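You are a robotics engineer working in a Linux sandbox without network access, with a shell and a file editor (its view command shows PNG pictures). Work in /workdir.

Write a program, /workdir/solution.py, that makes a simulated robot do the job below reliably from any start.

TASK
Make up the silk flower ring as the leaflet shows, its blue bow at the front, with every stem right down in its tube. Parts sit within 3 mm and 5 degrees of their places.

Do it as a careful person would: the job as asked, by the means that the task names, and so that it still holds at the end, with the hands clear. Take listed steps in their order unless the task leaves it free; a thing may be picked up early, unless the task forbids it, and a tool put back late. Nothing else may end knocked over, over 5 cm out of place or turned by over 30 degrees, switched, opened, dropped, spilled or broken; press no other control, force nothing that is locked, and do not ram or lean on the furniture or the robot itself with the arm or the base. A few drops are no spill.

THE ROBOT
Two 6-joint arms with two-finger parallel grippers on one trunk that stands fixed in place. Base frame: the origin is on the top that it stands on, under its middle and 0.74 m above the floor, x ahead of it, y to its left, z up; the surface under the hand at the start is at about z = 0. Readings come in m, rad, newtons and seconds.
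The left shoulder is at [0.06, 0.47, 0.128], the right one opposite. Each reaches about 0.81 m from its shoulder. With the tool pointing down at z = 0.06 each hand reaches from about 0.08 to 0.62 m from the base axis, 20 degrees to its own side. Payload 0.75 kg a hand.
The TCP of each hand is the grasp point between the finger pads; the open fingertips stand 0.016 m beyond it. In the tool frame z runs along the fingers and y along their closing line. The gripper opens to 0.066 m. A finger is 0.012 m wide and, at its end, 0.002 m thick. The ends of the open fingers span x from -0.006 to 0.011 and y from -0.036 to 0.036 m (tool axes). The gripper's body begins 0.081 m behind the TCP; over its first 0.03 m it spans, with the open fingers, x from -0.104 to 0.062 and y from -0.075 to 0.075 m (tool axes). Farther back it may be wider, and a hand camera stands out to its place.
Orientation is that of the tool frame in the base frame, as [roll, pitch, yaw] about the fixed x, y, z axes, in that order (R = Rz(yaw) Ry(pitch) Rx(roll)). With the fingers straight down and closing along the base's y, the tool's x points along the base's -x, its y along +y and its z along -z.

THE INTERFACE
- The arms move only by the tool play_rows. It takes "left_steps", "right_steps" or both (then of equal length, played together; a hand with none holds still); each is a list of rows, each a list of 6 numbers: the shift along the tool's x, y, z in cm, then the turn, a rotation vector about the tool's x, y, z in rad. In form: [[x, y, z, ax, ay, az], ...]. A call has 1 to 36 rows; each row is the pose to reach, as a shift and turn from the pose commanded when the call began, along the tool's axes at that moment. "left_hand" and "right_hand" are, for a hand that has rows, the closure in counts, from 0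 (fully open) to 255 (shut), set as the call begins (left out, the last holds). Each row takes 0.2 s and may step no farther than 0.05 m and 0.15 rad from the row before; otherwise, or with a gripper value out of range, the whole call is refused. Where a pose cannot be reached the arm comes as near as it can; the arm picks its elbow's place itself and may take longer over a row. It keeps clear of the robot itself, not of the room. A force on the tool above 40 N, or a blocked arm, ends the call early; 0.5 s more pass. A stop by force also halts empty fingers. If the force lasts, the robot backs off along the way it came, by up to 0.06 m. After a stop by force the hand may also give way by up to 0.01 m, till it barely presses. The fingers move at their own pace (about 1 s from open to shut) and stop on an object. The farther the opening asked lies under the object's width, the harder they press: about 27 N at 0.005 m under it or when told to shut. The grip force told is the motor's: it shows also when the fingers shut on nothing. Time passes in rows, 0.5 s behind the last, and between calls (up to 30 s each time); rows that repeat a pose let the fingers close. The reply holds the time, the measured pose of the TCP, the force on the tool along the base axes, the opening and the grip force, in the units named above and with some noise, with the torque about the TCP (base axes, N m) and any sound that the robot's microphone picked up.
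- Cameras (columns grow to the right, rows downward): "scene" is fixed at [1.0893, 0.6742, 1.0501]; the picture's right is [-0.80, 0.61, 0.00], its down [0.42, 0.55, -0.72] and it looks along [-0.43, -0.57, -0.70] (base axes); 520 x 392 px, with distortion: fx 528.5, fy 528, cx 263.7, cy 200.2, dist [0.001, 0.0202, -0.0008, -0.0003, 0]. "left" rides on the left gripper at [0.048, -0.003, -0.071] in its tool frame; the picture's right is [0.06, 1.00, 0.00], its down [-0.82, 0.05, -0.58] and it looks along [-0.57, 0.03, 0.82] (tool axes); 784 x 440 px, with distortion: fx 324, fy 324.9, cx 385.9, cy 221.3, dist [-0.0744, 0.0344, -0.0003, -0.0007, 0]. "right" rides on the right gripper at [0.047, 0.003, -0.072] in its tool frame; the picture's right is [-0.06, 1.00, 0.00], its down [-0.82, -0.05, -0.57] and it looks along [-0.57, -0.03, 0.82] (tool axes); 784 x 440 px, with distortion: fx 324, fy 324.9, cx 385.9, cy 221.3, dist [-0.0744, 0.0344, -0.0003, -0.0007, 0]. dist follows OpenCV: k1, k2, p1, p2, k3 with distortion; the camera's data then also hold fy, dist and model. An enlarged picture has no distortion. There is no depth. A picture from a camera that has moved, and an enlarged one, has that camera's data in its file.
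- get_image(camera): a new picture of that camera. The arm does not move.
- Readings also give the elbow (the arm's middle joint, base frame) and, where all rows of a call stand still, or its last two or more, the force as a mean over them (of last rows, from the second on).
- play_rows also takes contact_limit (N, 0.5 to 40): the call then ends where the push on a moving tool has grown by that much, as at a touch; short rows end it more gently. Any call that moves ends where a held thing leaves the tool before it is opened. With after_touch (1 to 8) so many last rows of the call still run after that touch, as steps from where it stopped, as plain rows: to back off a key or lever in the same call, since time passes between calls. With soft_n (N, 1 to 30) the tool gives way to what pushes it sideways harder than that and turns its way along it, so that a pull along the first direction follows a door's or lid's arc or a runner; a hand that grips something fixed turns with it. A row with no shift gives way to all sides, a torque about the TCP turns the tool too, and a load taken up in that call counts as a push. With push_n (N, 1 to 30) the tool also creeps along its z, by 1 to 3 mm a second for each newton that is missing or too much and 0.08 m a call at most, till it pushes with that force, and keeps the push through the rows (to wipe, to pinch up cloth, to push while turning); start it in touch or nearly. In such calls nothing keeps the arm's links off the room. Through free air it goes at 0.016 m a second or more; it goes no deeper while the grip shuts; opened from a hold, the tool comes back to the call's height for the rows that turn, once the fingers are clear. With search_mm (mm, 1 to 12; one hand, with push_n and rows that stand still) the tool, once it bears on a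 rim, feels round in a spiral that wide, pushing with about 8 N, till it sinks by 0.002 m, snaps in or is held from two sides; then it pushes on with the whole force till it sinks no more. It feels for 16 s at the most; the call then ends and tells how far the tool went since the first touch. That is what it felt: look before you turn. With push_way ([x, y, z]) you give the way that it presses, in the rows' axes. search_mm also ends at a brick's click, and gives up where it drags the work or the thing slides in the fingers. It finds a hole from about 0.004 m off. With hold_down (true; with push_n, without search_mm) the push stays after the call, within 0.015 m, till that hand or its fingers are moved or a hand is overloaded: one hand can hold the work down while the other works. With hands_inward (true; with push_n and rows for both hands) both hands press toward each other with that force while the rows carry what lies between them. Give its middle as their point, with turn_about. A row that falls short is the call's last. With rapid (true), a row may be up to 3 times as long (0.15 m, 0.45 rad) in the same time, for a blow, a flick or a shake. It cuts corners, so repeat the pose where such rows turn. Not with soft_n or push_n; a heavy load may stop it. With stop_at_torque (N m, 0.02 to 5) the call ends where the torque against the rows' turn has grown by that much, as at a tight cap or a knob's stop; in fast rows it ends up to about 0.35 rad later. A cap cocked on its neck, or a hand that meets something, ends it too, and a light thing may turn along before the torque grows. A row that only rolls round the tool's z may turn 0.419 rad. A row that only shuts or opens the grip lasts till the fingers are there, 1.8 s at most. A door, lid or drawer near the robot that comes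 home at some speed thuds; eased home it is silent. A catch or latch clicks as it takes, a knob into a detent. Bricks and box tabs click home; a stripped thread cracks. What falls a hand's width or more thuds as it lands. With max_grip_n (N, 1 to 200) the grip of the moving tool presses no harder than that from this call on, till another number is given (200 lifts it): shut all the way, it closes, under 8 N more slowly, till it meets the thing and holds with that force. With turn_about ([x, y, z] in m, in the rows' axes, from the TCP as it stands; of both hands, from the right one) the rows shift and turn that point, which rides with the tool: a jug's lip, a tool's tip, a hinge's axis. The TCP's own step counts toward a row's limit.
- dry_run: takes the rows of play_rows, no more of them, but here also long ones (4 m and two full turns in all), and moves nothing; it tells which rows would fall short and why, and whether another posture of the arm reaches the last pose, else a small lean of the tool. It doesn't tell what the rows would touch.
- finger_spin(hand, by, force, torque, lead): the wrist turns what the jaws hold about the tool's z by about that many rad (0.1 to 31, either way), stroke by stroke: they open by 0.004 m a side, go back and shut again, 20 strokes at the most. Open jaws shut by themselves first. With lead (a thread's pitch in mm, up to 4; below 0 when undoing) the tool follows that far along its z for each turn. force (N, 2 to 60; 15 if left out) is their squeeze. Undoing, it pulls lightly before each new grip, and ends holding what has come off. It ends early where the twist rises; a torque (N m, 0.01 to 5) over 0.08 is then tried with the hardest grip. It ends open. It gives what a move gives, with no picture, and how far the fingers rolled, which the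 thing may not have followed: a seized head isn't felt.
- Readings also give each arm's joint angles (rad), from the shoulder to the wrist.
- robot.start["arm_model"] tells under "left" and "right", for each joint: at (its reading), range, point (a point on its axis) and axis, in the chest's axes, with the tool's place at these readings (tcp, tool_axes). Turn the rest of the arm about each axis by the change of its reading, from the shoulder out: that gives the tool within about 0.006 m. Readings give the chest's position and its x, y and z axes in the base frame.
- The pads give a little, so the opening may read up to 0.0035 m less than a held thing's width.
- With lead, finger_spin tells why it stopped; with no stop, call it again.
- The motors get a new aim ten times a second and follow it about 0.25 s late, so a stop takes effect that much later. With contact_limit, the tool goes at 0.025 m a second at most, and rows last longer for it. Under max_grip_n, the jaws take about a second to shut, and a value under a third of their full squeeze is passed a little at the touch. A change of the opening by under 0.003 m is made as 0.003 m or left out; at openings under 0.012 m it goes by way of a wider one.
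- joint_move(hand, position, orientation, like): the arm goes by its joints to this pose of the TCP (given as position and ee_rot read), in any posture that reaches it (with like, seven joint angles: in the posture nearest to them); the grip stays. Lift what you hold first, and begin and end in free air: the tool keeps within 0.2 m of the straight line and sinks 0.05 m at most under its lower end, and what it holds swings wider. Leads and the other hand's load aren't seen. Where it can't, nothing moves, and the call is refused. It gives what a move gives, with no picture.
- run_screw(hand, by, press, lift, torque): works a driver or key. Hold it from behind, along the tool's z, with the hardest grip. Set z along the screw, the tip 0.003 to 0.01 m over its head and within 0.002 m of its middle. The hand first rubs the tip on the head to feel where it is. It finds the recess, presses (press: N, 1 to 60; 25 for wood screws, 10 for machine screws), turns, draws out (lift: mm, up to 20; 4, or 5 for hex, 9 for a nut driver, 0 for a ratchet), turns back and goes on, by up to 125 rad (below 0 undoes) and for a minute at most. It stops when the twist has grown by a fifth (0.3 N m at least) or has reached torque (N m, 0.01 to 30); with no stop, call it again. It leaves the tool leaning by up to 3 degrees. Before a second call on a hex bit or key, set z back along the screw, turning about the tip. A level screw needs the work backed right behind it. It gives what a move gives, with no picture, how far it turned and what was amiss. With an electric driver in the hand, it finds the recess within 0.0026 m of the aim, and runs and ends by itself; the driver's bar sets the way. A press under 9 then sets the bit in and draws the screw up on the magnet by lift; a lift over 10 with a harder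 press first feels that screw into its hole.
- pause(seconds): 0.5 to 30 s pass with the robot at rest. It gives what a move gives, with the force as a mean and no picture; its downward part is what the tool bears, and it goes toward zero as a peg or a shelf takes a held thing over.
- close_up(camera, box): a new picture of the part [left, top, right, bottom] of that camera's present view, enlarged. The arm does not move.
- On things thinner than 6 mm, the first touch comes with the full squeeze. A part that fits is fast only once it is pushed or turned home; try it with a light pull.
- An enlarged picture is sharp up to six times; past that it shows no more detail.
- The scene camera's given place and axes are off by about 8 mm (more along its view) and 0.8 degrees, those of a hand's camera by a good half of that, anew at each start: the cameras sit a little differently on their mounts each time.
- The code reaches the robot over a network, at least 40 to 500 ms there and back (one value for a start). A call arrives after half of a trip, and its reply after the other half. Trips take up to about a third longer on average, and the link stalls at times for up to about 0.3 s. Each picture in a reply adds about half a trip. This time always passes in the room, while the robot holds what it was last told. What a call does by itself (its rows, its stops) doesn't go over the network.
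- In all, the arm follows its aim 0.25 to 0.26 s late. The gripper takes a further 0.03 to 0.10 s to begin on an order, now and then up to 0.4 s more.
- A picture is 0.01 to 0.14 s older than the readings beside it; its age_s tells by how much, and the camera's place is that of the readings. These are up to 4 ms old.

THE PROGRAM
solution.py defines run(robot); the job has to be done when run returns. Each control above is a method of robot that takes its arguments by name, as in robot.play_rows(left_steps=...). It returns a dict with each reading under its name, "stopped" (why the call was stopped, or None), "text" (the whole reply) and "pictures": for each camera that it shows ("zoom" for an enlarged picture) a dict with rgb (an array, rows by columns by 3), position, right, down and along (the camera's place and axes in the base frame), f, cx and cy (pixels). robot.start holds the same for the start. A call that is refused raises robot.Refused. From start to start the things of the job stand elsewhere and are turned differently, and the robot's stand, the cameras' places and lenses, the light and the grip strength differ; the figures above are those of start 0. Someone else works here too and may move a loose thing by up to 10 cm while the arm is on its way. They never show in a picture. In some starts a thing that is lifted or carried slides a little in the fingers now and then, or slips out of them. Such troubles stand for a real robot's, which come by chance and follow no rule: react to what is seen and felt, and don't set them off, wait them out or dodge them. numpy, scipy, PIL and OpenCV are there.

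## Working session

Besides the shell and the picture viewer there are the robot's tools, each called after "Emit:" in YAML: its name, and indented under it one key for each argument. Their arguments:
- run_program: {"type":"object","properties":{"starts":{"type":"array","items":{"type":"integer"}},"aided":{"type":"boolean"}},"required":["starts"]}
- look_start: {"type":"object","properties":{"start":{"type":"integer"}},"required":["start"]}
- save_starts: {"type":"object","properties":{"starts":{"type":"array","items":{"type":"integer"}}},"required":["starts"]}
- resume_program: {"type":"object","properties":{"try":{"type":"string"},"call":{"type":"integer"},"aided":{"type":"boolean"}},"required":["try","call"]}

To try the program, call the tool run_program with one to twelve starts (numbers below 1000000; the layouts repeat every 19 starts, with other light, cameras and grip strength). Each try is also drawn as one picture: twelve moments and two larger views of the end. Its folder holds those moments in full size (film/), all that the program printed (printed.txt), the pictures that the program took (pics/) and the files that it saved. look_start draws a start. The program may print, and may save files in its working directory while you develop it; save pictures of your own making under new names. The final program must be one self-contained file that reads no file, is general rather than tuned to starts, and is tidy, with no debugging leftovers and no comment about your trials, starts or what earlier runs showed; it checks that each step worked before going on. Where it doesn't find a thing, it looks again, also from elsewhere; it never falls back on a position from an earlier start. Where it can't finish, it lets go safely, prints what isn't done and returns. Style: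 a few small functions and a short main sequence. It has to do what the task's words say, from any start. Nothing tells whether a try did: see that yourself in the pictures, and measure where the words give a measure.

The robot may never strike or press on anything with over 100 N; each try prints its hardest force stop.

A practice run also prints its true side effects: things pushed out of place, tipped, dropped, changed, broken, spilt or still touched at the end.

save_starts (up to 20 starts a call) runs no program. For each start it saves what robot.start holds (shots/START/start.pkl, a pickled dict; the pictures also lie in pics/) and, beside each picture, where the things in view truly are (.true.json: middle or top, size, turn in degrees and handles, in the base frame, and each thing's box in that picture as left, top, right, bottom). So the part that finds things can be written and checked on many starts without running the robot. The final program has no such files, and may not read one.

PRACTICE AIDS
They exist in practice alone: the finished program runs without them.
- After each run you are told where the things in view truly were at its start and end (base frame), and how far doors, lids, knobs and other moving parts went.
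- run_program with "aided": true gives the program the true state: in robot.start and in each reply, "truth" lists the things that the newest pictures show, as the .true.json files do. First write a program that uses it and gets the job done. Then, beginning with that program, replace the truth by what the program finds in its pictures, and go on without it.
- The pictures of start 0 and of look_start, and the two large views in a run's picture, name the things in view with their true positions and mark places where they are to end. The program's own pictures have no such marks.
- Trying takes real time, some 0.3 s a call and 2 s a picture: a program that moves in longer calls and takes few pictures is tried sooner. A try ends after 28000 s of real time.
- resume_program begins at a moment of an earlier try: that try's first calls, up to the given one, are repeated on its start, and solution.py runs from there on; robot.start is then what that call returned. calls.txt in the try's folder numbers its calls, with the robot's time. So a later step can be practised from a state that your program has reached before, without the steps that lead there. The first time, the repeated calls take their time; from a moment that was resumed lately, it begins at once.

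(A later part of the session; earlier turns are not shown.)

```bash
cd /workdir; cat src/a_geom.py src/b_view.py src/c_arm.py
```

```text
from collections import namedtuple
from contextlib import suppress
from itertools import chain, combinations, product

import cv2
import numpy as np
from scipy.optimize import least_squares
from scipy.spatial.transform import Rotation

X, Y, Z = np.eye(3)
UP = Z


class Trouble(Exception):
    """A step did not work."""


# ---------------------------------------------------------------- geometry

def unit(v):
    return v / (np.linalg.norm(v, axis=-1, keepdims=True) + 1e-12)


def dot(a, b):
    return (a * b).sum(-1, keepdims=True)


def angle(a, b):
    return np.degrees(np.arccos(np.clip(a @ b, -1, 1)))


def heading(a):
    return np.stack([np.cos(a), np.sin(a), np.zeros_like(a)], -1)


def turn(v):
    return cv2.Rodrigues(np.asarray(v, float))[0]


def rotvec(R):
    return Rotation.from_matrix(R).as_rotvec()


def frame(R=np.eye(3), p=(0, 0, 0)):
    T = np.eye(4)
    T[:3, :3], T[:3, 3] = R, p
    return T


def inverse(T):
    return frame(T[:3, :3].T, -T[:3, :3].T @ T[:3, 3])


def apply(T, points):
    return np.asarray(points) @ T[:3, :3].T + T[:3, 3]


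def nudge(x):
    return frame(turn(x[3:]), x[:3])


def difference(A, B):
    """The nudge, in A's axes, that takes frame A to frame B."""
    D = inverse(A) @ B
    return np.r_[D[:3, 3], rotvec(D[:3, :3])]


def shifted(T, by):
    return frame(T[:3, :3], T[:3, 3] + by)


def across(v, axis):
    """The direction of v's part that is square to axis."""
    return unit(v - axis * dot(v, axis))


def leaning(axis, way, degrees):
    """The tool pointing down an axis, its fingers leaning toward `way` and its camera behind them."""
    way = across(way, axis)
    return frame(np.stack([-way, np.cross(axis, way), -axis], 1) @ turn(Y * -np.radians(degrees)))


def standing(foot, axis, way=X):
    """The frame of a round part: z along its axis, x toward `way`."""
    way = across(way, axis)
    return frame(np.stack([way, np.cross(axis, way), axis], 1), foot)


def meeting(eyes, rays, weights=1.0):
    """The point nearest to some rays."""
    M = (np.eye(3) - rays[:, :, None] * rays[:, None]) * np.reshape(weights, (-1, 1, 1))
    return np.linalg.solve(M.sum(0) + np.eye(3) * 1e-9, np.einsum('nij,nj->i', M, eyes))


def robust_fit(misfit, prior, scale):
    """Gauss-Newton from zero: outlier-proof misfits and a plain prior term."""
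    x = np.zeros(len(scale))
    for _ in range(5):
        r, e = misfit(x), prior(x)
        steps = x + np.diag(scale) * 1e-3
        J = np.stack([misfit(s) - r for s in steps], 1) * 1e3
        K = np.stack([prior(s) - e for s in steps], 1) * 1e3
        w = 1 / (1 + r * r)
        x = x - scale * np.linalg.solve(J.T @ (J * w[:, None]) + K.T @ K, J.T @ (r * w) + K.T @ e)
    return x


# ---------------------------------------------------------------- pictures

def ramp(v, zero, one):
    return np.clip((v - zero) / (one - zero), 0, 1)


WHITE = 175
# Hue, its half width (degrees) and least saturation, in the plane of log(r/g) and log(b/g).
HUES = {'purple': (70, 20, 0.3), 'pink': (33, 15, 0.3), 'red': (-3, 20, 0.35), 'gold': (-70, 27, 0.45),
        'green': (-119, 22, 0.25), 'teal': (-163, 21, 0.25), 'blue': (122, 22, 0.35)}
PALE = {'white': (0, 0.03), 'cream': (0.04, -0.07)}


def colour_mask(rgb, colour):
    r, g, b = np.moveaxis(rgb + 4, 2, 0)
    if colour == 'black':
        return ramp(r + g + b, 260, 190)
    x, y = np.log(r / g), np.log(b / g)
    if colour in PALE:
        return ramp(np.hypot(x - PALE[colour][0], y - PALE[colour][1]), 0.14, 0.07) * ramp(g, 70, 110)
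    hue, width, least = HUES[colour]
    off = np.abs((np.degrees(np.arctan2(y, x)) - hue + 180) % 360 - 180)
    return ramp(off, width + 4, width - 4) * ramp(np.hypot(x, y), least * 0.7, least * 1.3)


class View:
    """A picture, balanced by what its camera makes of white, with its lens and its camera's frame."""

    def __init__(self, data, white=(186, 175, 155)):
        axes = np.array([data['right'], data['down'], data['along']], float).T
        self.pose = frame(turn(rotvec(axes)), data['position'])
        self.focal = np.array([data['f'], data.get('fy', data['f'])])
        self.middle = np.array([data['cx'], data['cy']])
        self.dist = np.array(data.get('dist', [0] * 5), float)
        self.white = np.float32(white)
        self.rgb = cv2.GaussianBlur(data['rgb'] * (WHITE / self.white), (0, 0), 0.6)
        self.size = np.array(self.rgb.shape[1::-1])
        self.masks = {}

    @property
    def eye(self):
        return self.pose[:3, 3]

    def mask(self, colour):
        if colour not in self.masks:
            self.masks[colour] = colour_mask(self.rgb, colour)
        return self.masks[colour]

    def project(self, points, pose=None):
        T = self.pose if pose is None else pose
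        q = (np.asarray(points) - T[:3, 3]) @ T[:3, :3]
        depth = np.maximum(q[..., 2], 1e-3)
        x, y = q[..., 0] / depth, q[..., 1] / depth
        k1, k2, p1, p2, k3 = self.dist
        r2 = np.minimum(x * x + y * y, 4)
        g = 1 + r2 * (k1 + r2 * (k2 + r2 * k3))
        return np.stack([x * g + 2 * p1 * x * y + p2 * (r2 + 2 * x * x),
                         y * g + 2 * p2 * x * y + p1 * (r2 + 2 * y * y)], -1) * self.focal + self.middle

    def rays(self, pixels):
        flat = (np.asarray(pixels, float) - self.middle) / self.focal
        xy = cv2.undistortPoints(flat.reshape(-1, 1, 2), np.eye(3), self.dist).reshape(-1, 2)
        return unit(np.c_[xy, np.ones(len(xy))] @ self.pose[:3, :3].T).reshape(flat.shape[:-1] + (3,))

    def scale(self, point):
        """Pixels per metre at a point."""
        return self.focal[0] / max((point - self.eye) @ self.pose[:3, 2], 0.01)

    def shows(self, pixels, margin=0):
        return ((pixels >= margin) & (pixels <= self.size - 1 - margin)).all(-1)

    def patches(self, colour):
        """The ray through the middle of each whole patch of a colour, and the patch's angular radius."""
        solid = cv2.morphologyEx((self.mask(colour) > 0.5).astype(np.uint8), cv2.MORPH_CLOSE, np.ones((3, 3)))
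        found = []
        for contour in cv2.findContours(solid, cv2.RETR_EXTERNAL, cv2.CHAIN_APPROX_SIMPLE)[0]:
            hull = cv2.convexHull(contour)[:, 0]
            if cv2.contourArea(contour) > max(6, 0.55 * cv2.contourArea(hull)) and self.shows(hull, 1).all():
                rays = self.rays(hull)
                R = leaning(-unit(rays.mean(0)), self.pose[:3, 0], 0)[:3, :3]
                m = cv2.moments(np.float32(1e3 * (rays @ R)[:, :2] / (rays @ R)[:, 2:]))
                found.append(np.r_[unit(R @ [m['m10'], m['m01'], m['m00'] * 1e3]), np.sqrt(m['m00'] / np.pi) / 1e3])
        return np.reshape(found, (-1, 4))

    def edges(self, colour, outline, reach):
        """Seek a colour's border across an outline; gives pixels, normals and which were found."""
        points, tangents, outward = outline
        u = self.project(points)
        t = unit(self.project(points + tangents * 1e-4) - u)
        n = np.stack([-t[:, 1], t[:, 0]], 1)
        n *= np.sign(dot(n, self.project(points + outward * 1e-4) - u))
        s = np.arange(-round(reach) - 3, round(reach) + 3.1, 0.5)
        cut = u[:, None] + n[:, None] * s[:, None]
        c, m = sample(self.rgb, cut), sample(self.mask(colour), cut)
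        step = np.linalg.norm(c[:, 7:-5] - c[:, 5:-7], axis=2)
        score = step * np.clip(m[:, 2:-10] - m[:, 10:-2] - 0.2, 0, 1)
        best = np.clip(score.argmax(1)[:, None] + np.arange(-3, 4), 0, step.shape[1] - 1)
        w = np.take_along_axis(step, best, 1) ** 3 + 1e-9
        offset = (w * s[6:-6][best]).sum(1) / w.sum(1)
        found = (score.max(1) > 2) & self.shows(cut, 1).all(1)
        return u + n * offset[:, None], n, found

    def snap(self, colour, outline, reaches, spread):
        """Move the camera's frame till the outline lies on the picture's edges; gives the points that do."""
        first = self.pose
        for reach in reaches:
            points = outline[0]
            pixels, n, found = self.edges(colour, outline, reach)
            x = robust_fit(
                lambda x: dot(self.project(points, self.pose @ nudge(x)) - pixels, n)[found, 0] * 3 / reach,
                lambda x: difference(first, self.pose @ nudge(x)) / spread, spread)
            self.pose = self.pose @ nudge(x)
        return found & (np.abs(dot(self.project(points) - pixels, n)[:, 0]) < 1.0)

    def slide(self, colour, inside, outside, nudges, reach):
        """Coarse search: the camera frame that puts the colour on `inside` and none on `outside`."""
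        soft = cv2.GaussianBlur(self.mask(colour), (0, 0), 2.5)
        d = np.arange(-reach, reach + 1, 2.0)
        shifts = np.stack(np.meshgrid(d, d), -1).reshape(-1, 2)
        tries = []
        for x in nudges:
            u, v = (self.project(p, self.pose @ nudge(x)) for p in (inside, outside))
            score = sample(soft, u + shifts[:, None]).mean(1) - sample(soft, v + shifts[:, None]).mean(1)
            tries.append((score.max(), u + shifts[score.argmax()]))
        return max(tries, key=lambda t: t[0])[1]

    def settle(self, points, pixels, spread):
        seen = self.shows(pixels)
        x = least_squares(lambda x: np.r_[(self.project(points, self.pose @ nudge(x)) - pixels)[seen].ravel(),
                                          x / spread], np.zeros(6), x_scale=spread).x
        self.pose = self.pose @ nudge(x)


def picture(robot, camera, lens, points=None):
    """A new picture; with points, enlarged round where the camera's lens shows them."""
    if points is None:
        return View(robot.get_image(camera=camera)['pictures'][camera], lens.white)
    u = lens.project(points)
    half = np.clip(((u.max(0) - u.min(0)) / lens.size).max(), 1 / 6, 1) * lens.size / 2
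    middle = np.clip((u.max(0) + u.min(0)) / 2, half, lens.size - half)
    box = np.r_[middle - half, middle + half].tolist()
    return View(robot.close_up(camera=camera, box=box)['pictures']['zoom'], lens.white)


def sample(image, pixels):
    p = np.clip(pixels, -9999, 9999).astype(np.float32)
    return cv2.remap(image, p[..., 0], p[..., 1], cv2.INTER_LINEAR)


def spread(metres, degrees):
    return np.r_[np.ones(3) * metres, np.ones(3) * np.radians(degrees)]


def joined(outlines):
    return tuple(np.concatenate(part) for part in zip(*outlines))


def cylinder_sides(eye, origin, axis, radius, stations):
    """The two straight borders of a cylinder as seen from eye: points, tangents, outward normals."""
    v = eye - origin - axis * ((eye - origin) @ axis)
    c = min(radius / np.linalg.norm(v), 1)
    side = np.cross(axis, unit(v)) * np.sqrt(1 - c * c)
    n = np.repeat([unit(v) * c + side, unit(v) * c - side], len(stations), 0)
    return origin + np.tile(stations, 2)[:, None] * axis + n * radius, np.tile(axis, (len(n), 1)), n


def cylinder_rim(eye, middle, axis, radius, count):
    """The part of an end's rim that borders the cylinder as seen from eye; axis points out of that end."""
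    near = unit(eye - middle - axis * ((eye - middle) @ axis))
    a = np.linspace(-1.2, 1.2, count)[:, None]
    m = (np.cos(a) * near + np.sin(a) * np.cross(axis, near)) * -np.sign((eye - middle) @ axis)
    return middle + m * radius, np.cross(axis, m), unit(m + axis)


# ---------------------------------------------------------------- arms

UPPER_ARM = np.array([0.05955, 0, 0.3])
FOREARM, HAND, LINK_RADIUS, JAWS, STRAIGHTEST = 0.3, 0.19974, 0.048, 0.066, 0.42


class Arm:
    """One arm: its calibrated kinematics, and moves that allow for the joints' friction."""

    def __init__(self, robot, side):
        self.robot, self.side = robot, side
        self.sign = 1 if side == 'left' else -1
        self.shoulder = np.array([0.06, 0.47 * self.sign, 0.128])
        self.errors, self.fix, self.flange = np.zeros(8), np.eye(4), np.eye(4)
        self.lag = np.array([[-2, -4.8, -4.8, -4, -4, -3], [2, -0.7, -0.4, 4, 3, 3]]) * 1e-3
        self.read(robot.start)
        self.command = self.reading
        self.lens = View(robot.start['pictures'][side])
        self.mount = self.given = inverse(self.reading) @ self.lens.pose

    def chain(self, q):
        """The tool's frame, a point on each joint's axis, and the axes."""
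        R, axes = np.eye(3), []
        for j, axis in enumerate((Z, Y, Y, Z, Y, Z)):
            R = R @ turn(axis * q[j])
            axes.append(R @ axis)
            if j == 1:
                elbow = self.shoulder + R @ UPPER_ARM
            if j == 2:
                wrist = elbow + R[:, 2] * FOREARM
        return frame(R, wrist + R[:, 2] * HAND), np.repeat([self.shoulder, elbow, wrist], 2, 0), np.array(axes)

    def links(self, q):
        """Points along the middle of the upper arm and the forearm."""
        _, _, elbow, _, wrist, _ = self.chain(q)[1]
        knee = self.shoulder + turn(Z * q[0]) @ turn(Y * q[1]) @ (UPPER_ARM * Z)
        return apply(self.fix, np.concatenate(np.linspace([self.shoulder, knee, elbow], [knee, elbow, wrist], 20)))

    def load(self, q):
        """Gravity's torque on shoulder and elbow, N m."""
        T, at, axes = self.chain(q)
        parts = np.array([at[0] * .35 + at[2] * .65, at[2] * .4 + at[4] * .6, at[4] + T[:3, 2] * 0.085])
        out = np.cross(axes[1], UP)
        return np.array([((parts - at[0]) @ out).sum(), ((parts[1:] - at[2]) @ out).sum()]) * 7.5

    def bend(self, q):
        return self.errors[:6] + np.r_[0, self.errors[6:] * self.load(q), 0, 0, 0]

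    def tool(self, q=None):
        """Where the tool truly is at these motor angles."""
        q = self.q if q is None else q
        return self.fix @ self.chain(q + self.bend(q))[0] @ self.flange

    def posture(self, T):
        """Joint angles for a tool frame, and how far the wrist is from the shoulder."""
        T = inverse(self.fix) @ T
        w = T[:3, 3] - T[:3, 2] * HAND - self.shoulder
        a, offset, far = np.linalg.norm(UPPER_ARM), np.arctan2(*UPPER_ARM[::2]), np.linalg.norm(w)
        b = np.arccos(np.clip((far ** 2 - a ** 2 - FOREARM ** 2) / (2 * a * FOREARM), -1, 0.98))
        q = [np.arctan2(w[1], w[0]), np.arctan2(np.hypot(*w[:2]), w[2]) - offset
             - np.arctan2(FOREARM * np.sin(b), a + FOREARM * np.cos(b)), b + offset]
        M = (turn(Z * q[0]) @ turn(Y * (q[1] + q[2]))).T @ T[:3, :3]
        wrist = np.arctan2([M[1, 2], np.hypot(*M[2, :2]), M[2, 1]], [M[0, 2], M[2, 2], -M[2, 0]])
        return np.r_[q, wrist], far

    def solve(self, T, q, point=np.zeros(3), axis=Z):
        """Motor angles near q for a tool frame: exact in `point`, nearly so in `axis`, lax in the spin about it."""
        T, q, point = inverse(self.fix) @ T @ inverse(self.flange), q.copy(), apply(self.flange, point)
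        goal, along = apply(T, point), T[:3, :3] @ axis
        weigh = np.eye(3) / 0.008 - np.outer(along, along) * (1 / 0.008 - 1 / 0.06)
        for _ in range(12):
            now, at, axes = self.chain(q + self.bend(q))
            p = apply(now, point)
            J = np.r_[np.cross(axes, p - at).T / 2e-4, weigh @ axes.T]
            r = np.r_[(goal - p) / 2e-4, weigh @ rotvec(T[:3, :3] @ now[:3, :3].T)]
            H, g = J.T @ J + np.eye(6) * 4, J.T @ r
            if q[2] + np.linalg.solve(H, g)[2] < STRAIGHTEST:
                H[2, 2] += 1e10
                g[2] += 1e10 * (STRAIGHTEST - q[2])
            step = np.linalg.solve(H, g)
            q += step / max(1, np.abs(step).max() / 0.3)
            if np.abs(step).max() < 3e-4:
                break
        return q

    def read(self, reply):
        get = lambda name: np.array(reply[f'{self.side}_{name}'])
        self.angles, self.width = get('joint angles'), float(get('gripper_width'))
        self.q = self.angles[[0, 1, 3, 4, 5, 6]] * [-self.sign, 1, 1, -self.sign, 1, -self.sign]
        self.force = get('ft_force')  # dev
        self.refine(frame(Rotation.from_euler('xyz', get('ee_rot')).as_matrix(), get('position')))

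    def refine(self, reading):
        """Bring the joint angles in line with a pose reading, which is finer than theirs."""
        T, at, axes = self.chain(self.q)
        J = np.r_[np.cross(axes, T[:3, 3] - at).T * 4, axes.T / 3, np.eye(6) / 4]
        r = np.r_[(reading - T)[:3, 3] * 4, rotvec(reading[:3, :3] @ T[:3, :3].T) / 3, np.zeros(6)]
        self.q, self.reading = self.q + np.linalg.lstsq(J, r, rcond=None)[0], reading

    def play(self, poses, opening=None, **options):
        """Command these poses, one a row."""
        rows, last = [], np.zeros(6)
        for T in poses:
            row = difference(self.command, T) * [100, 100, 100, 1, 1, 1]
            n = int(max(np.linalg.norm((row - last)[:3]) / 4.5, np.linalg.norm((row - last)[3:]) / 0.14)) + 1
            rows += [(last + (row - last) * (k + 1) / n).tolist() for k in range(n)]
            last = row
        if len(rows) > 36:
            self.play(poses[:len(poses) // 2], opening, **options)
            return self.play(poses[len(poses) // 2:], **options)
        if opening is not None:
            options[self.side + '_hand'] = int(np.clip(round(255 * (1 - opening / JAWS)), 0, 255))
        reply = self.robot.play_rows(**{self.side + '_steps': rows}, **options)
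        self.read(reply)
        self.command = poses[-1]
        if reply['stopped']:
            self.anchor()
            raise Trouble(reply['stopped'])

    def anchor(self):
        """Make the commanded pose a known one, a little above where the hand is."""
        self.command = T = shifted(self.reading, UP * 0.02 + unit(self.shoulder - self.reading[:3, 3]) * 0.008)
        self.read(self.robot.joint_move(hand=self.side, position=T[:3, 3].tolist(), like=self.angles.tolist(),
                                        orientation=Rotation.from_matrix(T[:3, :3]).as_euler('xyz').tolist()))

    def follow(self, path, learn=True, **options):
        """Lead the motors along joint angles, each command ahead of its joint by what friction holds back."""
        scale = lambda q: np.r_[1, np.maximum(self.load(q), 2), 1, 1, 1]
        at, way, aims = self.q, np.zeros(6), []
        for q in path:
            moves = np.abs(q - at) > 6e-4
            way, at = np.where(moves, np.sign(q - at), way), np.where(moves, q, at)
            aims.append(q + scale(q) * (self.lag.mean(0) + way * (self.lag[1] - self.lag[0]) / 2))
        self.play([self.chain(q)[0] for q in aims + aims[-1:] * 2], **options)
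        short = path[-1] - self.q
        if learn and np.abs(short).max() < 0.05:
            for j in np.flatnonzero(way):
                self.lag[int(way[j] > 0), j] += 0.35 * np.clip(short[j], -0.008, 0.008) / scale(self.q)[j]

    def route(self, frames, point, axis, step):
        """Joint angles that take a point straight through these tool frames, the wrist's joints turning evenly."""
        path = [self.q]
        for B in frames:
            first, last = path[-1], self.solve(B, self.posture(B)[0], point, axis)
            a, b = apply(self.tool(first), point), apply(B, point)
            n = int(max(np.linalg.norm(b - a), np.abs(last - first).max() * 0.33) / step) + 1
            parts = np.arange(1, n + 1) / n
            for part in np.r_[parts[:-1], 1 - 0.4 / n, 1 - 0.1 / n, 1] if B is frames[-1] else parts:
                q = first + (last - first) * part
                T = self.tool(q)
                path.append(self.solve(shifted(T, a + (b - a) * part - apply(T, point)), q, point, axis))
        return path[1:]

    def go(self, frames, point=np.zeros(3), axis=Z, step=0.04, within=None, **options):
        """Move through tool frames; with `within`, correct till the point is that near its place across the axis."""
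        self.follow(self.route(frames, point, axis, step), **options)
        for _ in range(3 if within else 0):
            off = (apply(self.tool(), point) - apply(frames[-1], point)) @ frames[-1][:3, :3]
            if np.linalg.norm(off - axis * (off @ axis) * 0.75) < within:
                break
            self.follow(self.route(frames[-1:], point, axis, step), **options)

    def grip(self, opening, rows=4, **options):
        self.play([self.command] * rows, opening, **options)

    def aimed(self, eye, target):
        """The tool frame that has the hand's camera at eye, looking at target."""
        T = leaning(UP, target - eye, angle(unit(target - eye), -UP) - 35)
        return shifted(T, eye - apply(T, self.mount[:3, 3]))

    def look(self, points=None):
        """A picture from the hand's camera, enlarged round these points if any are given."""
        self.lens.pose = self.tool() @ self.mount
        view = picture(self.robot, self.side, self.lens, points)
        self.refine(view.pose @ inverse(self.given))
        view.pose = self.tool() @ self.mount
        keep('look', id=view.id, pose=view.pose, side=self.side, q=self.q)  # dev
        return view
```

```bash
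cd /workdir; cat src/d_ring.py src/e_parts.py src/f_plan.py
```

```text
# ---------------------------------------------------------------- the ring base, and calibration on it

TUBE_RADIUS, TUBE_LEAN = 0.0072, np.radians(22)
DECK, SEAT_RADII, SEAT_TOP = 0.020, (0.0278, 0.0325), 0.0264
INNER, OUTER = heading(np.arange(8) * np.pi / 4), heading((np.arange(8) + 0.5) * np.pi / 4)
MOUTHS = np.r_[INNER * 0.0728 + UP * 0.050, OUTER * 0.1130 + UP * 0.0508]
AXES = np.r_[np.tile(UP, (8, 1)), OUTER * np.sin(TUBE_LEAN) + UP * np.cos(TUBE_LEAN)]
BRASS = np.r_[MOUTHS - AXES * 0.005, MOUTHS - AXES * 0.015, MOUTHS - AXES * 0.025, INNER * 0.03 + UP * 0.024]
PLAIN = np.r_[OUTER * 0.046, INNER * 0.046, INNER * 0.112, OUTER * 0.073] + UP * DECK
LEAFLET, LEAFLET_LEAN = np.array([0, 0.417, 0.301]) / 2, np.radians(29.3)


def ring_outline(ring, eye):
    """The borders of the brass tubes and of the cup's seat."""
    eye, parts = apply(inverse(ring), eye), []
    for mouth, axis in zip(MOUTHS, AXES):
        parts.append(cylinder_sides(eye, mouth, -axis, TUBE_RADIUS, np.linspace(0.003, 0.025, 6)))
        parts.append(cylinder_rim(eye, mouth - axis * 3e-4, axis, TUBE_RADIUS - 3e-4, 5))
    for radius, side in zip(SEAT_RADII, (-1, 1)):
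        m = heading(np.arange(24) * np.pi / 12)
        faces = dot(m * side, eye - m * radius) > 0
        parts.append((m * radius + UP * np.where(faces, DECK, SEAT_TOP), np.cross(UP, m),
                      m * side + UP * np.where(faces, -1, 1)))
    points, tangents, outward = joined(parts)
    return apply(ring, points), tangents @ ring[:3, :3].T, outward @ ring[:3, :3].T


def register(view, ring, coarse=False):
    """Correct a view's camera frame by the ring; gives how many edge points agree."""
    slack = spread(0.01, 3) if coarse else spread(0.002, 0.5)
    if coarse:
        nudges = [[0, 0, d, 0, 0, a] for d in (-0.012, 0, 0.012) for a in np.radians(np.arange(-8, 9, 2))]
        brass = apply(ring, BRASS)
        view.settle(brass, view.slide('gold', brass, apply(ring, PLAIN), nudges, 56), slack)
    for reaches in ((7, 5), (3, 2)):
        agree = view.snap('gold', ring_outline(ring, view.eye), reaches, slack)
    return int(agree.sum())


def deck_white(view, ring):
    """What a view's camera makes of the ring's white deck."""
    deck = [heading(np.arange(48) * np.pi / 24) * r + UP * DECK for r in (0.04, 0.048, 0.056, 0.09, 0.118)]
    colours = sample(view.rgb, view.project(apply(ring, deck))).reshape(-1, 3)
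    return np.median(colours[colours.sum(1) >= np.percentile(colours.sum(1), 60)], 0) * view.white / WHITE


def finger_outline(opening):
    """The borders of both fingertips as the hand's camera sees them, in the tool frame."""
    back, mid = np.linspace(0.002, 0.02, 8)[:, None], np.linspace(0.002, 0.008, 5)[:, None]
    parts = []
    for side in (1, -1):
        for corner, s, way, out in (([-0.0015, 0, 0.016], back, [-0.317, 0.076, -1], [0, -1, 0]),
                                    ([-0.0015, 0, 0.016], mid, [1, 0, 0], [0, -1, 0]),
                                    ([0.0085, 0.0015, 0.016], back, [0.207, 0.409, -1], [1, 0, 0.5])):
            line = (np.array(corner) + Y * opening / 2 + s * way, way + 0 * s, out + 0 * s)
            parts.append([part * [1, side, 1] for part in line])
    return joined(parts)


def measure_mount(arm, view):
    """The camera's frame in the tool frame, from where it shows the open fingertips; None if unclear."""
    pose, view.pose = view.pose, arm.mount
    outline, slack = finger_outline(arm.width), spread(0.006, 0.1)
    points, margin = outline[0], unit(outline[2]) * 0.0015
    nudges = [[0, 0, d, 0, 0, 0] for d in np.arange(-0.02, 0.021, 0.002)]
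    view.settle(points - margin, view.slide('black', points - margin, points + margin, nudges, 50), slack)
    agree = view.snap('black', outline, (6, 4, 3, 2), slack)
    mount, view.pose = view.pose, pose
    return mount if agree.mean() > 0.7 else None


def find_ring(view, near=None):
    """The ring's frame, but for which eighth is its front, from the brass in a view."""
    soft = cv2.GaussianBlur(view.mask('gold'), (0, 0), max(view.scale(np.array([0.47, 0, 0])) * 0.003, 0.8))
    best = (0, None)
    x, y = (np.arange(0.3, 0.66, 0.004), np.arange(-0.3, 0.3, 0.004)) if near is None else \
        near[:2, 3, None] + np.arange(-0.02, 0.021, 0.002)
    places = np.stack(np.meshgrid(x, y, [0]), -1).reshape(-1, 1, 3)
    for yaw in np.radians(np.arange(-22.5, 22.5, 2.5)):
        on, off = (sample(soft, view.project(places + p @ turn(UP * yaw).T)).mean(1) for p in (BRASS, PLAIN))
        k = np.argmax(on - off)
        best = max(best, ((on - off)[k], frame(turn(UP * yaw), places[k, 0])), key=lambda b: b[0])
    return best[1] if best[0] > 0.12 else None


def face_bow(views, ring):
    """The ring's frame turned by eighths till its x points at the bow; None if no view shows it."""
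    bow = np.array([heading(np.linspace(-0.18, 0.18, 15)) * r + UP * 0.012 for r in np.arange(0.124, 0.14, 0.002)])
    rings = [ring @ frame(turn(UP * k * np.pi / 4)) for k in range(8)]
    blue = [max(sample(v.mask('blue'), v.project(apply(T, bow))).max(0).mean() for v in views) for T in rings]
    note('bow', np.array(blue))  # dev
    return rings[np.argmax(blue)] if max(blue) > 0.2 else None


def find_leaflet(view):
    """The frame of the leaflet on its easel, x out of its face, by its white margin."""
    s, one = np.linspace(-1, 1, 24), np.ones(24)
    rim = np.c_[np.zeros(96), np.r_[s, s, one, -one], np.r_[one, -one, s, s]]
    places = np.stack(np.meshgrid(np.arange(0.2, 0.36, 0.005), np.arange(-0.2, 0.2, 0.005), [0]), -1).reshape(-1, 1, 3)
    tries = []
    for yaw in np.radians(np.arange(-8, 9, 1.0)):
        pose = frame(turn(UP * yaw) @ turn(Y * -LEAFLET_LEAN)) @ frame(p=Z * LEAFLET)
        on, off = (sample(view.mask('white'), view.project(places + apply(pose, rim * (LEAFLET + margin))))
                   for margin in (-0.004, 0.006))
        score = (on * (1 - off)).mean(1)
        tries.append((score.max(), shifted(pose, places[score.argmax(), 0])))
    note('leaflet', max(t[0] for t in tries))  # dev
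    return max(tries, key=lambda t: t[0])[1]


def fit_arm(arm, mount, ring, sightings):
    """Fit the joints' offsets and sag, the arm's foot and its hand to views registered on the ring."""
    slack = np.r_[0.05, 0.02, 0.02, 0.05, 0.03, 0.08, 0.001, 0.002,
                  0.02, 0.02, 0.004, 0.006, 0.006, 1e-4, spread(0.0007, 0.25)]
    points, foot = apply(ring, BRASS), frame(p=arm.shoulder)

    def misfit(x):
        arm.errors, arm.fix = x[:8], foot @ nudge(x[8:14]) @ inverse(foot)
        arm.flange, arm.mount = frame(p=x[14:17]), frame(turn(x[17:])) @ mount
        out = [x / slack]
        for q, view in sightings:
            pixels = view.project(points)
            out.append((view.project(points, arm.tool(q) @ arm.mount) - pixels)[view.shows(pixels)].ravel() / 0.7)
        return np.concatenate(out)

    x = least_squares(misfit, np.zeros(20), x_scale=slack, max_nfev=12).x
    note('fit', len(sightings), np.sqrt((misfit(x)[20:] ** 2).mean())) if len(sightings) > 5 else 0  # dev
    misfit(x)


# ---------------------------------------------------------------- the parts, and how they are seen

# Lengths run up from the part's foot. The mark is the coloured patch by which a part is found,
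# the shank is what goes into its place, and span is the stretch of the shank that can be seen.
Kind = namedtuple('Kind', 'name length radius hold colour mark mark_radius shank shank_colour span')
STEM = (0.003, 'green', (0.004, 0.052))
DAISY = Kind('daisy', 0.082, 0.0220, 0.076, 'gold', 0.079, 0.0058, *STEM)
ROSE = Kind('rose', 0.090, 0.0190, 0.078, 'pink', 0.079, 0.0166, *STEM)
ANEMONE = Kind('anemone', 0.085, 0.0210, 0.076, 'purple', 0.0753, 0.0184, *STEM)
BERRY = Kind('berry sprig', 0.092, 0.0175, 0.077, 'red', 0.076, 0.0170, *STEM)
EUCALYPTUS = Kind('eucalyptus sprig', 0.089, 0.0200, 0.077, 'teal', 0.077, 0.0176, *STEM)
CUP = Kind('candle cup', 0.029, 0.0262, 0.024, 'gold', 0.0145, 0.0285, 0.0262, 'gold', (0.003, 0.026))
CANDLE = Kind('candle', 0.0905, 0.0212, 0.080, 'gold', 0.100, 0.0050, 0.0212, 'cream', (0.004, 0.070))
PICKS = (DAISY, ROSE, ANEMONE, BERRY, EUCALYPTUS)
KINDS = (*PICKS, CUP, CANDLE)
BOARD = 0.0095

# The leaflet, in the ring's frame: the tubes count from the bow, anticlockwise from above.
Place = namedtuple('Place', 'kind seat depth')
PATTERN = [DAISY, ROSE, ANEMONE, ROSE] * 2 + [BERRY, EUCALYPTUS] * 4
PLACES = [Place(kind, standing(mouth - axis * 0.03, axis), 0.03) for kind, mouth, axis in zip(PATTERN, MOUTHS, AXES)]
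PLACES += [Place(CUP, frame(p=UP * DECK), 0.0064), Place(CANDLE, frame(p=UP * 0.023), 0.026)]
STEPS = [[16], [0, 7, 5, 6, 1, 3, 2, 4], [8, 15, 14, 9, 10, 13, 11, 12], [17]]
ORDER = list(chain(*STEPS))


class Part:
    def __init__(self, kind, pose, place=None):
        self.kind, self.pose, self.place = kind, pose, place

    @property
    def mark(self):
        return apply(self.pose, UP * self.kind.mark)

    @property
    def lies(self):
        return self.pose[2, 2] < 0.8


def spot(view, part, within):
    """How far from its expected place a view shows a part's mark, square to the line of sight; else None."""
    to = part.mark - view.eye
    offs = [p[:3] * (p[:3] @ to) - to for p in view.patches(part.kind.colour)
            if abs(p[3] * np.linalg.norm(to) / part.kind.mark_radius - 1) < 0.25]
    return min((off for off in offs if np.linalg.norm(off) < within), key=np.linalg.norm, default=None)


def showing(views, part):
    """How much of a part's mark the better views show where it is thought to be, from 0 to 1."""
    shares = []
    for view in views:
        disc = np.r_[INNER * 0.7, OUTER * 0.35] @ standing(part.mark, unit(view.eye - part.mark), view.pose[:3, 0])[:3, :3].T
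        pixels = view.project(part.mark + disc * part.kind.mark_radius)
        shares += [sample(view.mask(part.kind.colour), pixels[None]).mean()] * int(view.shows(pixels).all())
    return np.percentile(shares or [0], 75)


def seated(views, part, expected):
    """Whether a part is seen in its place. It has to show as a patch if it is unexpected or coloured like the brass."""
    if expected and part.kind.colour != 'gold':
        return showing(views, part) > 0.3
    return showing(views, part) > 0.45 and any(spot(view, part, 0.008) is not None for view in views)


def marks(views, kind, ring, low, high, smallest):
    """Points between two heights where views agree on a patch of this kind's colour and size, the surest first."""
    seen = np.reshape([np.r_[view.eye, p] for view in views for p in view.patches(kind.colour)], (-1, 7))
    far = (seen[:, 2:3] - (low + high) / 2) / np.maximum(-seen[:, 5:6], 1e-3)
    guess = np.c_[seen[:, :2] + seen[:, 3:5] * far, seen[:, 6:] * far / kind.mark_radius]
    seen = seen[((guess > [0.05, -0.7, smallest * 0.7]) & (guess < [0.9, 0.7, 1.5])).all(1)]
    if kind.colour == 'gold':
        brass = apply(ring, np.r_[BRASS, [UP * DECK]])
        seen = seen[np.linalg.norm(np.cross(seen[:, None, 3:6], brass - seen[:, None, :3]), axis=2).min(1) > 0.01]
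    eyes, rays, near = seen[:, :3], seen[:, 3:6], seen[:, 6] / kind.mark_radius
    groups, used, found = [], np.zeros(len(seen), bool), []
    for pair in map(list, combinations(range(len(seen)), 2)):
        point = meeting(eyes[pair], rays[pair], near[pair])
        if abs(rays[pair[0]] @ rays[pair[1]]) < 0.97 and low < point[2] < high:
            size = dot(rays, point - eyes)[:, 0] * near
            agree = (np.linalg.norm(np.cross(rays, point - eyes), axis=1) < 0.004) & (size > smallest) & (size < 1.25)
            groups += [agree] * int(agree[pair].all())
    for agree in sorted(groups, key=lambda g: -g.sum()):
        if (agree & ~used).sum() >= max(2, agree.sum() * 0.7):
            found.append(meeting(eyes[agree], rays[agree], near[agree]))
            used |= agree
    return found


def upright(views, kind, ring):
    """The poses of a kind's parts that stand on a rack or on the table."""
    low = BOARD - 0.005 if kind in PICKS else -0.005
    for mark in marks(views, kind, ring, kind.mark + low, kind.mark + BOARD + 0.005, 0.75):
        pose = frame(p=mark - UP * kind.mark)
        if np.hypot(*(mark - ring[:3, 3])[:2]) > 0.14 and max(gauge(views, kind, pose, (0.005,))[1]) >= 8:
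            yield pose


def fallen(views, kind, ring):
    """The poses of those that lie or lean, by the way in which the views show a shank behind a mark."""
    axes = np.concatenate([heading(np.radians(np.arange(0, 360, 4))) * np.cos(e) + UP * np.sin(e)
                           for e in np.radians(np.arange(-12, 90, 4))])
    for mark in marks(views, kind, ring, 0.005, 0.14, 0.5) if kind is not CUP else []:
        points = mark + axes[:, None] * (np.linspace(*kind.span, 12)[:, None] - kind.mark)
        score = sum(sample(view.mask(kind.shank_colour), view.project(points)).mean(1) for view in views)
        axis = axes[np.argmax(score * (points[:, 0, 2] > -0.003))]
        pose, agree = gauge(views, kind, standing(mark - axis * kind.mark, axis, -UP), (0.01, 0.005))
        note('   fallen?', kind.name, mark * 1000, pose[:3, 2], sorted(agree)[-4:])  # dev
        if sorted(agree)[-3] >= 20 and pinned(views, agree, pose, 0.3):
            yield pose


def complete(parts, finder, views, ring):
    """Add to a list of parts those that it lacks, as far as a finder sees them."""
    for kind in KINDS:
        lacking = lambda: sum(p.kind is kind for p in PLACES) > sum(p.kind is kind for p in parts)
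        for part in (Part(kind, pose) for pose in finder(views, kind, ring)) if lacking() else []:
            if lacking() and all(np.linalg.norm(p.mark - part.mark) > 0.025 for p in parts):
                parts.append(part)
    return parts


def shank_points(view, kind, pose, reach):
    """Seek a part's shank near a pose; gives points of its axis, and the normals of the planes they are seen in."""
    foot, axis = pose[:3, 3], pose[:3, 2]
    side, cell = np.cross(axis, foot - view.eye), 2e-4
    half, side = kind.shank / np.sqrt(max(1 - kind.shank ** 2 / (side @ side), 0.5)), unit(side)
    s, t = np.linspace(*kind.span, 25), np.arange(-reach, reach, cell)
    grid = foot + s[:, None, None] * axis + t[:, None] * side
    at = lambda image, by: sample(image, view.project(grid + side * by))
    blur = max(1.5 / view.scale(foot), 5e-4)
    left, right = (np.linalg.norm(at(view.rgb, by + blur) - at(view.rgb, by - blur), axis=2) for by in (-half, half))
    inside = [at(view.mask(kind.shank_colour), half * k) for k in (-0.6, 0, 0.6)]
    fit = np.mean(inside, 0) * (left * right) ** 0.25 * view.shows(view.project(grid), 2)
    tops, slopes = np.arange(-0.4, 0.4, 0.01) * reach, np.arange(-1, 1, 0.008) * reach / 0.075
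    lines = (tops[:, None, None] + slopes[:, None] * (kind.hold - s)).reshape(-1, len(s))
    lines = np.clip(np.round((lines + reach) / cell).astype(int), 5, len(t) - 6)
    near = lines[fit[np.arange(len(s)), lines].sum(1).argmax()][:, None] + np.arange(-4, 5)
    w = np.take_along_axis(fit, near, 1)
    seen = w.max(1) > max(2.0, 0.5 * np.sort(w.max(1))[-6])
    points = foot + s[:, None] * axis + ((w ** 8 * t[near]).sum(1) / (w ** 8 + 1e-9).sum(1))[:, None] * side
    return s[seen, None] * Z, unit(np.cross(axis, points[seen] - view.eye))


def rim_points(view, kind, pose, reach):
    """Likewise for the cup, by points of its border."""
    foot, axis = pose[:3, 3], pose[:3, 2]
    outline = joined([cylinder_sides(view.eye, foot, axis, kind.radius, np.linspace(*kind.span, 6)),
                      cylinder_rim(view.eye, foot + axis * (kind.length - 3e-4), axis, kind.radius - 3e-4, 16),
                      cylinder_rim(view.eye, foot + axis * 3e-4, -axis, kind.radius - 3e-4, 12)])
    pixels, _, seen = view.edges(kind.shank_colour, outline, min(reach / 2, 0.005) * view.scale(foot))
    return apply(inverse(pose), outline[0])[seen], unit(np.cross(view.rays(pixels), outline[1]))[seen]


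def gauge(views, kind, pose, reaches):
    """Correct a part's pose by its shank; also gives how many points of each view agree."""
    grip, slack = frame(p=UP * kind.hold), np.r_[0.003, 0.002, 1e-5, np.radians([4, 6, 1e-3])]
    if kind not in PICKS:
        slack = np.r_[0.003, 0.001, 0.002 if kind is CUP else 1e-5, np.radians([1.2, 2.5, 1e-3])]
    moved, now = lambda x: pose @ grip @ nudge(x) @ inverse(grip), pose
    for reach in reaches:
        seen = [(view.eye, *(rim_points if kind is CUP else shank_points)(view, kind, now, reach)) for view in views]
        offs = lambda T: [dot(apply(T, points) - eye, normals)[:, 0] for eye, points, normals in seen]
        x = robust_fit(lambda x: np.concatenate(offs(moved(x))) / (reach / 12), lambda x: x / slack, slack)
        now = moved(x)
    return now, [int((abs(off) < 7e-4).sum()) for off in offs(now)]


def pinned(views, agree, pose, sine):
    """Whether two views show a part's shank well, and from sides far enough apart."""
    sides = [across(view.eye - pose[:3, 3], pose[:3, 2]) for view, n in zip(views, agree) if n >= 9]
    return any(np.linalg.norm(np.cross(a, b)) > sine for a, b in combinations(sides, 2))


# ---------------------------------------------------------------- choosing a grasp

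PAD = np.array([0.0025, 0, 0.004])
# take is the part's frame where it stands; put is its frame in place number index, in the ring's frame.
Grasp = namedtuple('Grasp', 'cost arm part lean take put index')


def held_pose(kind, lean):
    """A part's frame in the tool frame, when the tool leans from the part's axis by so many degrees."""
    return inverse(frame(p=UP * kind.hold) @ leaning(UP, X, lean) @ frame(p=-PAD))


def hand_points(opening):
    """Points on the fingers, the camera, the gripper's body and the wrist, in the tool frame."""
    fingers = [(0.0025 + x * (0.006 + 0.28 * back), y * (opening / 2 + 0.002 + 0.41 * back), 0.016 - back)
               for x, y, back in product((-1, 0, 1), (-1, 1), (0, 0.01, 0.02, 0.04, 0.06, 0.08))]
    return np.array([*fingers, *product((0.04, 0.062), (-0.015, 0.015), (-0.066,)),
                     *product((-0.025, 0.02, 0.062), np.linspace(-0.075, 0.075, 7), (-0.081, -0.11)),
                     *product((-0.104, -0.065), (-0.025, 0, 0.025), (-0.081, -0.135)),
                     *product((-0.045, 0.045), (-0.03, 0.03), (-0.15, -0.2, -0.24))])


def outside(*excesses):
    """The distance from a solid, given how far a point lies beyond each of its square faces."""
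    return np.linalg.norm(np.maximum(excesses, 0), axis=0) + np.minimum(np.max(excesses, axis=0), 0)


class Obstacles:
    """The leaflet, and as cylinders that reach far down: the racks, the ring, its tubes and all parts but one."""

    def __init__(self, cell, but):
        ring, parts = cell.ring, [p for p in cell.parts if p is not but]
        floor = np.clip(but.mark[2] - but.kind.radius, 0, BOARD)
        rows = [(UP * floor, UP, 2), (ring[:3, 3] + UP * DECK, UP, 0.125)]
        rows += [(apply(ring, mouth), ring[:3, :3] @ axis, TUBE_RADIUS) for mouth, axis in zip(MOUTHS, AXES)]
        rows += [(apply(p.pose, UP * p.kind.length), p.pose[:3, 2], p.kind.radius) for p in parts]
        rows += [(p.mark + UP * 0.014, UP, 0.005) for p in parts if p.kind is CANDLE]
        self.tops, self.axes, self.radii = map(np.array, zip(*rows))
        self.to_leaflet = inverse(cell.leaflet)

    def leaflet_gap(self, points):
        x, y, z = apply(self.to_leaflet, points).T
        return outside(x, abs(y) - LEAFLET[1], z - LEAFLET[2]).min()

    def gap(self, hand, links):
        """How far the points of a hand and of its arm's links keep clear."""
        to = hand[:, None] - self.tops
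        above = dot(to, self.axes)
        beside = np.linalg.norm(to - above * self.axes, axis=2) - self.radii
        return min(outside(above[..., 0], beside).min(), self.leaflet_gap(hand) - 0.005,
                   (self.leaflet_gap(links) - LINK_RADIUS) * 0.7)


def easy(q):
    """Whether the wrist is well within its range, and bent enough to turn every way."""
    return abs(q[3]) < 2.4 and 0.25 < q[4] < 2.1 and abs(q[5]) < 2.8


def best_spin(arm, pose, held, opening, obstacles, spins):
    """Turn a part's frame about its axis so that the hand is clear and within reach; gives a cost and that frame."""
    best, points = (np.inf, None), np.concatenate([hand_points(opening) - Z * back for back in (0, 0.03, 0.06)])
    natural, about = (-UP, pose[:3, 2]) if pose[2, 2] < 0.8 else ((pose[:3, 3] - arm.shoulder) * [1, 1, 0], UP)
    for spin in spins:
        way = turn(about * np.radians(spin)) @ natural
        part = standing(pose[:3, 3], pose[:3, 2], way)
        T = part @ inverse(held)
        q, far = zip(*(arm.posture(U) for U in (T, shifted(T, pose[:3, 2] * 0.035), T @ frame(p=-Z * 0.06))))
        cost = (max(far[0] - 0.585, far[1] - 0.589, (0.24 - min(far)) / 8, 0) / 0.005) ** 2 + (spin / 50) ** 2 \
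            + (q[0][3] / 0.9) ** 2 + (max(0.5 - np.min(q, 0)[4], 0) / 0.1) ** 2
        if cost < min(best[0], 25) and all(map(easy, q)):
            postures = [*q, *(arm.posture(shifted(T, UP * height))[0] for height in (0.08, 0.12))]
            gap = obstacles.gap(apply(T, points), np.concatenate([arm.links(q) for q in postures]))
            cost += (max(0.015 - gap, 0) / 0.004) ** 2
            if gap > -0.002 and cost < best[0]:
                best = (cost, part)
    return best


def choose_grasp(cell, sources, index):
    """The easiest way to take one of these parts to a place; its cost is infinite if there is none."""
    ring, best = cell.ring, Grasp(np.inf, *[None] * 6)
    spins = [0, 15, -15, 30, -30, 45, -45, 60, -60, 75, -75, 90, -90, 110, -110]
    for arm, part in product(cell.arms, sources):
        kind, obstacles, seat = part.kind, Obstacles(cell, part), ring @ PLACES[index].seat
        for lean in range(10, 81, 5):
            held, cost = held_pose(kind, lean), ((lean - 20) / 15) ** 2 + 6 * (lean < 15 and kind in PICKS)
            if cost < best.cost:
                putting, put = best_spin(arm, seat, held, 2 * kind.radius + 0.008, obstacles, spins[:9])
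                if cost + putting < best.cost:
                    taking, take = best_spin(arm, part.pose, held, 2 * kind.radius + 0.02, obstacles, spins)
                    if cost + putting + taking < best.cost:
                        best = Grasp(cost + putting + taking, arm, part, lean, take, inverse(ring) @ put, index)
    return best
```

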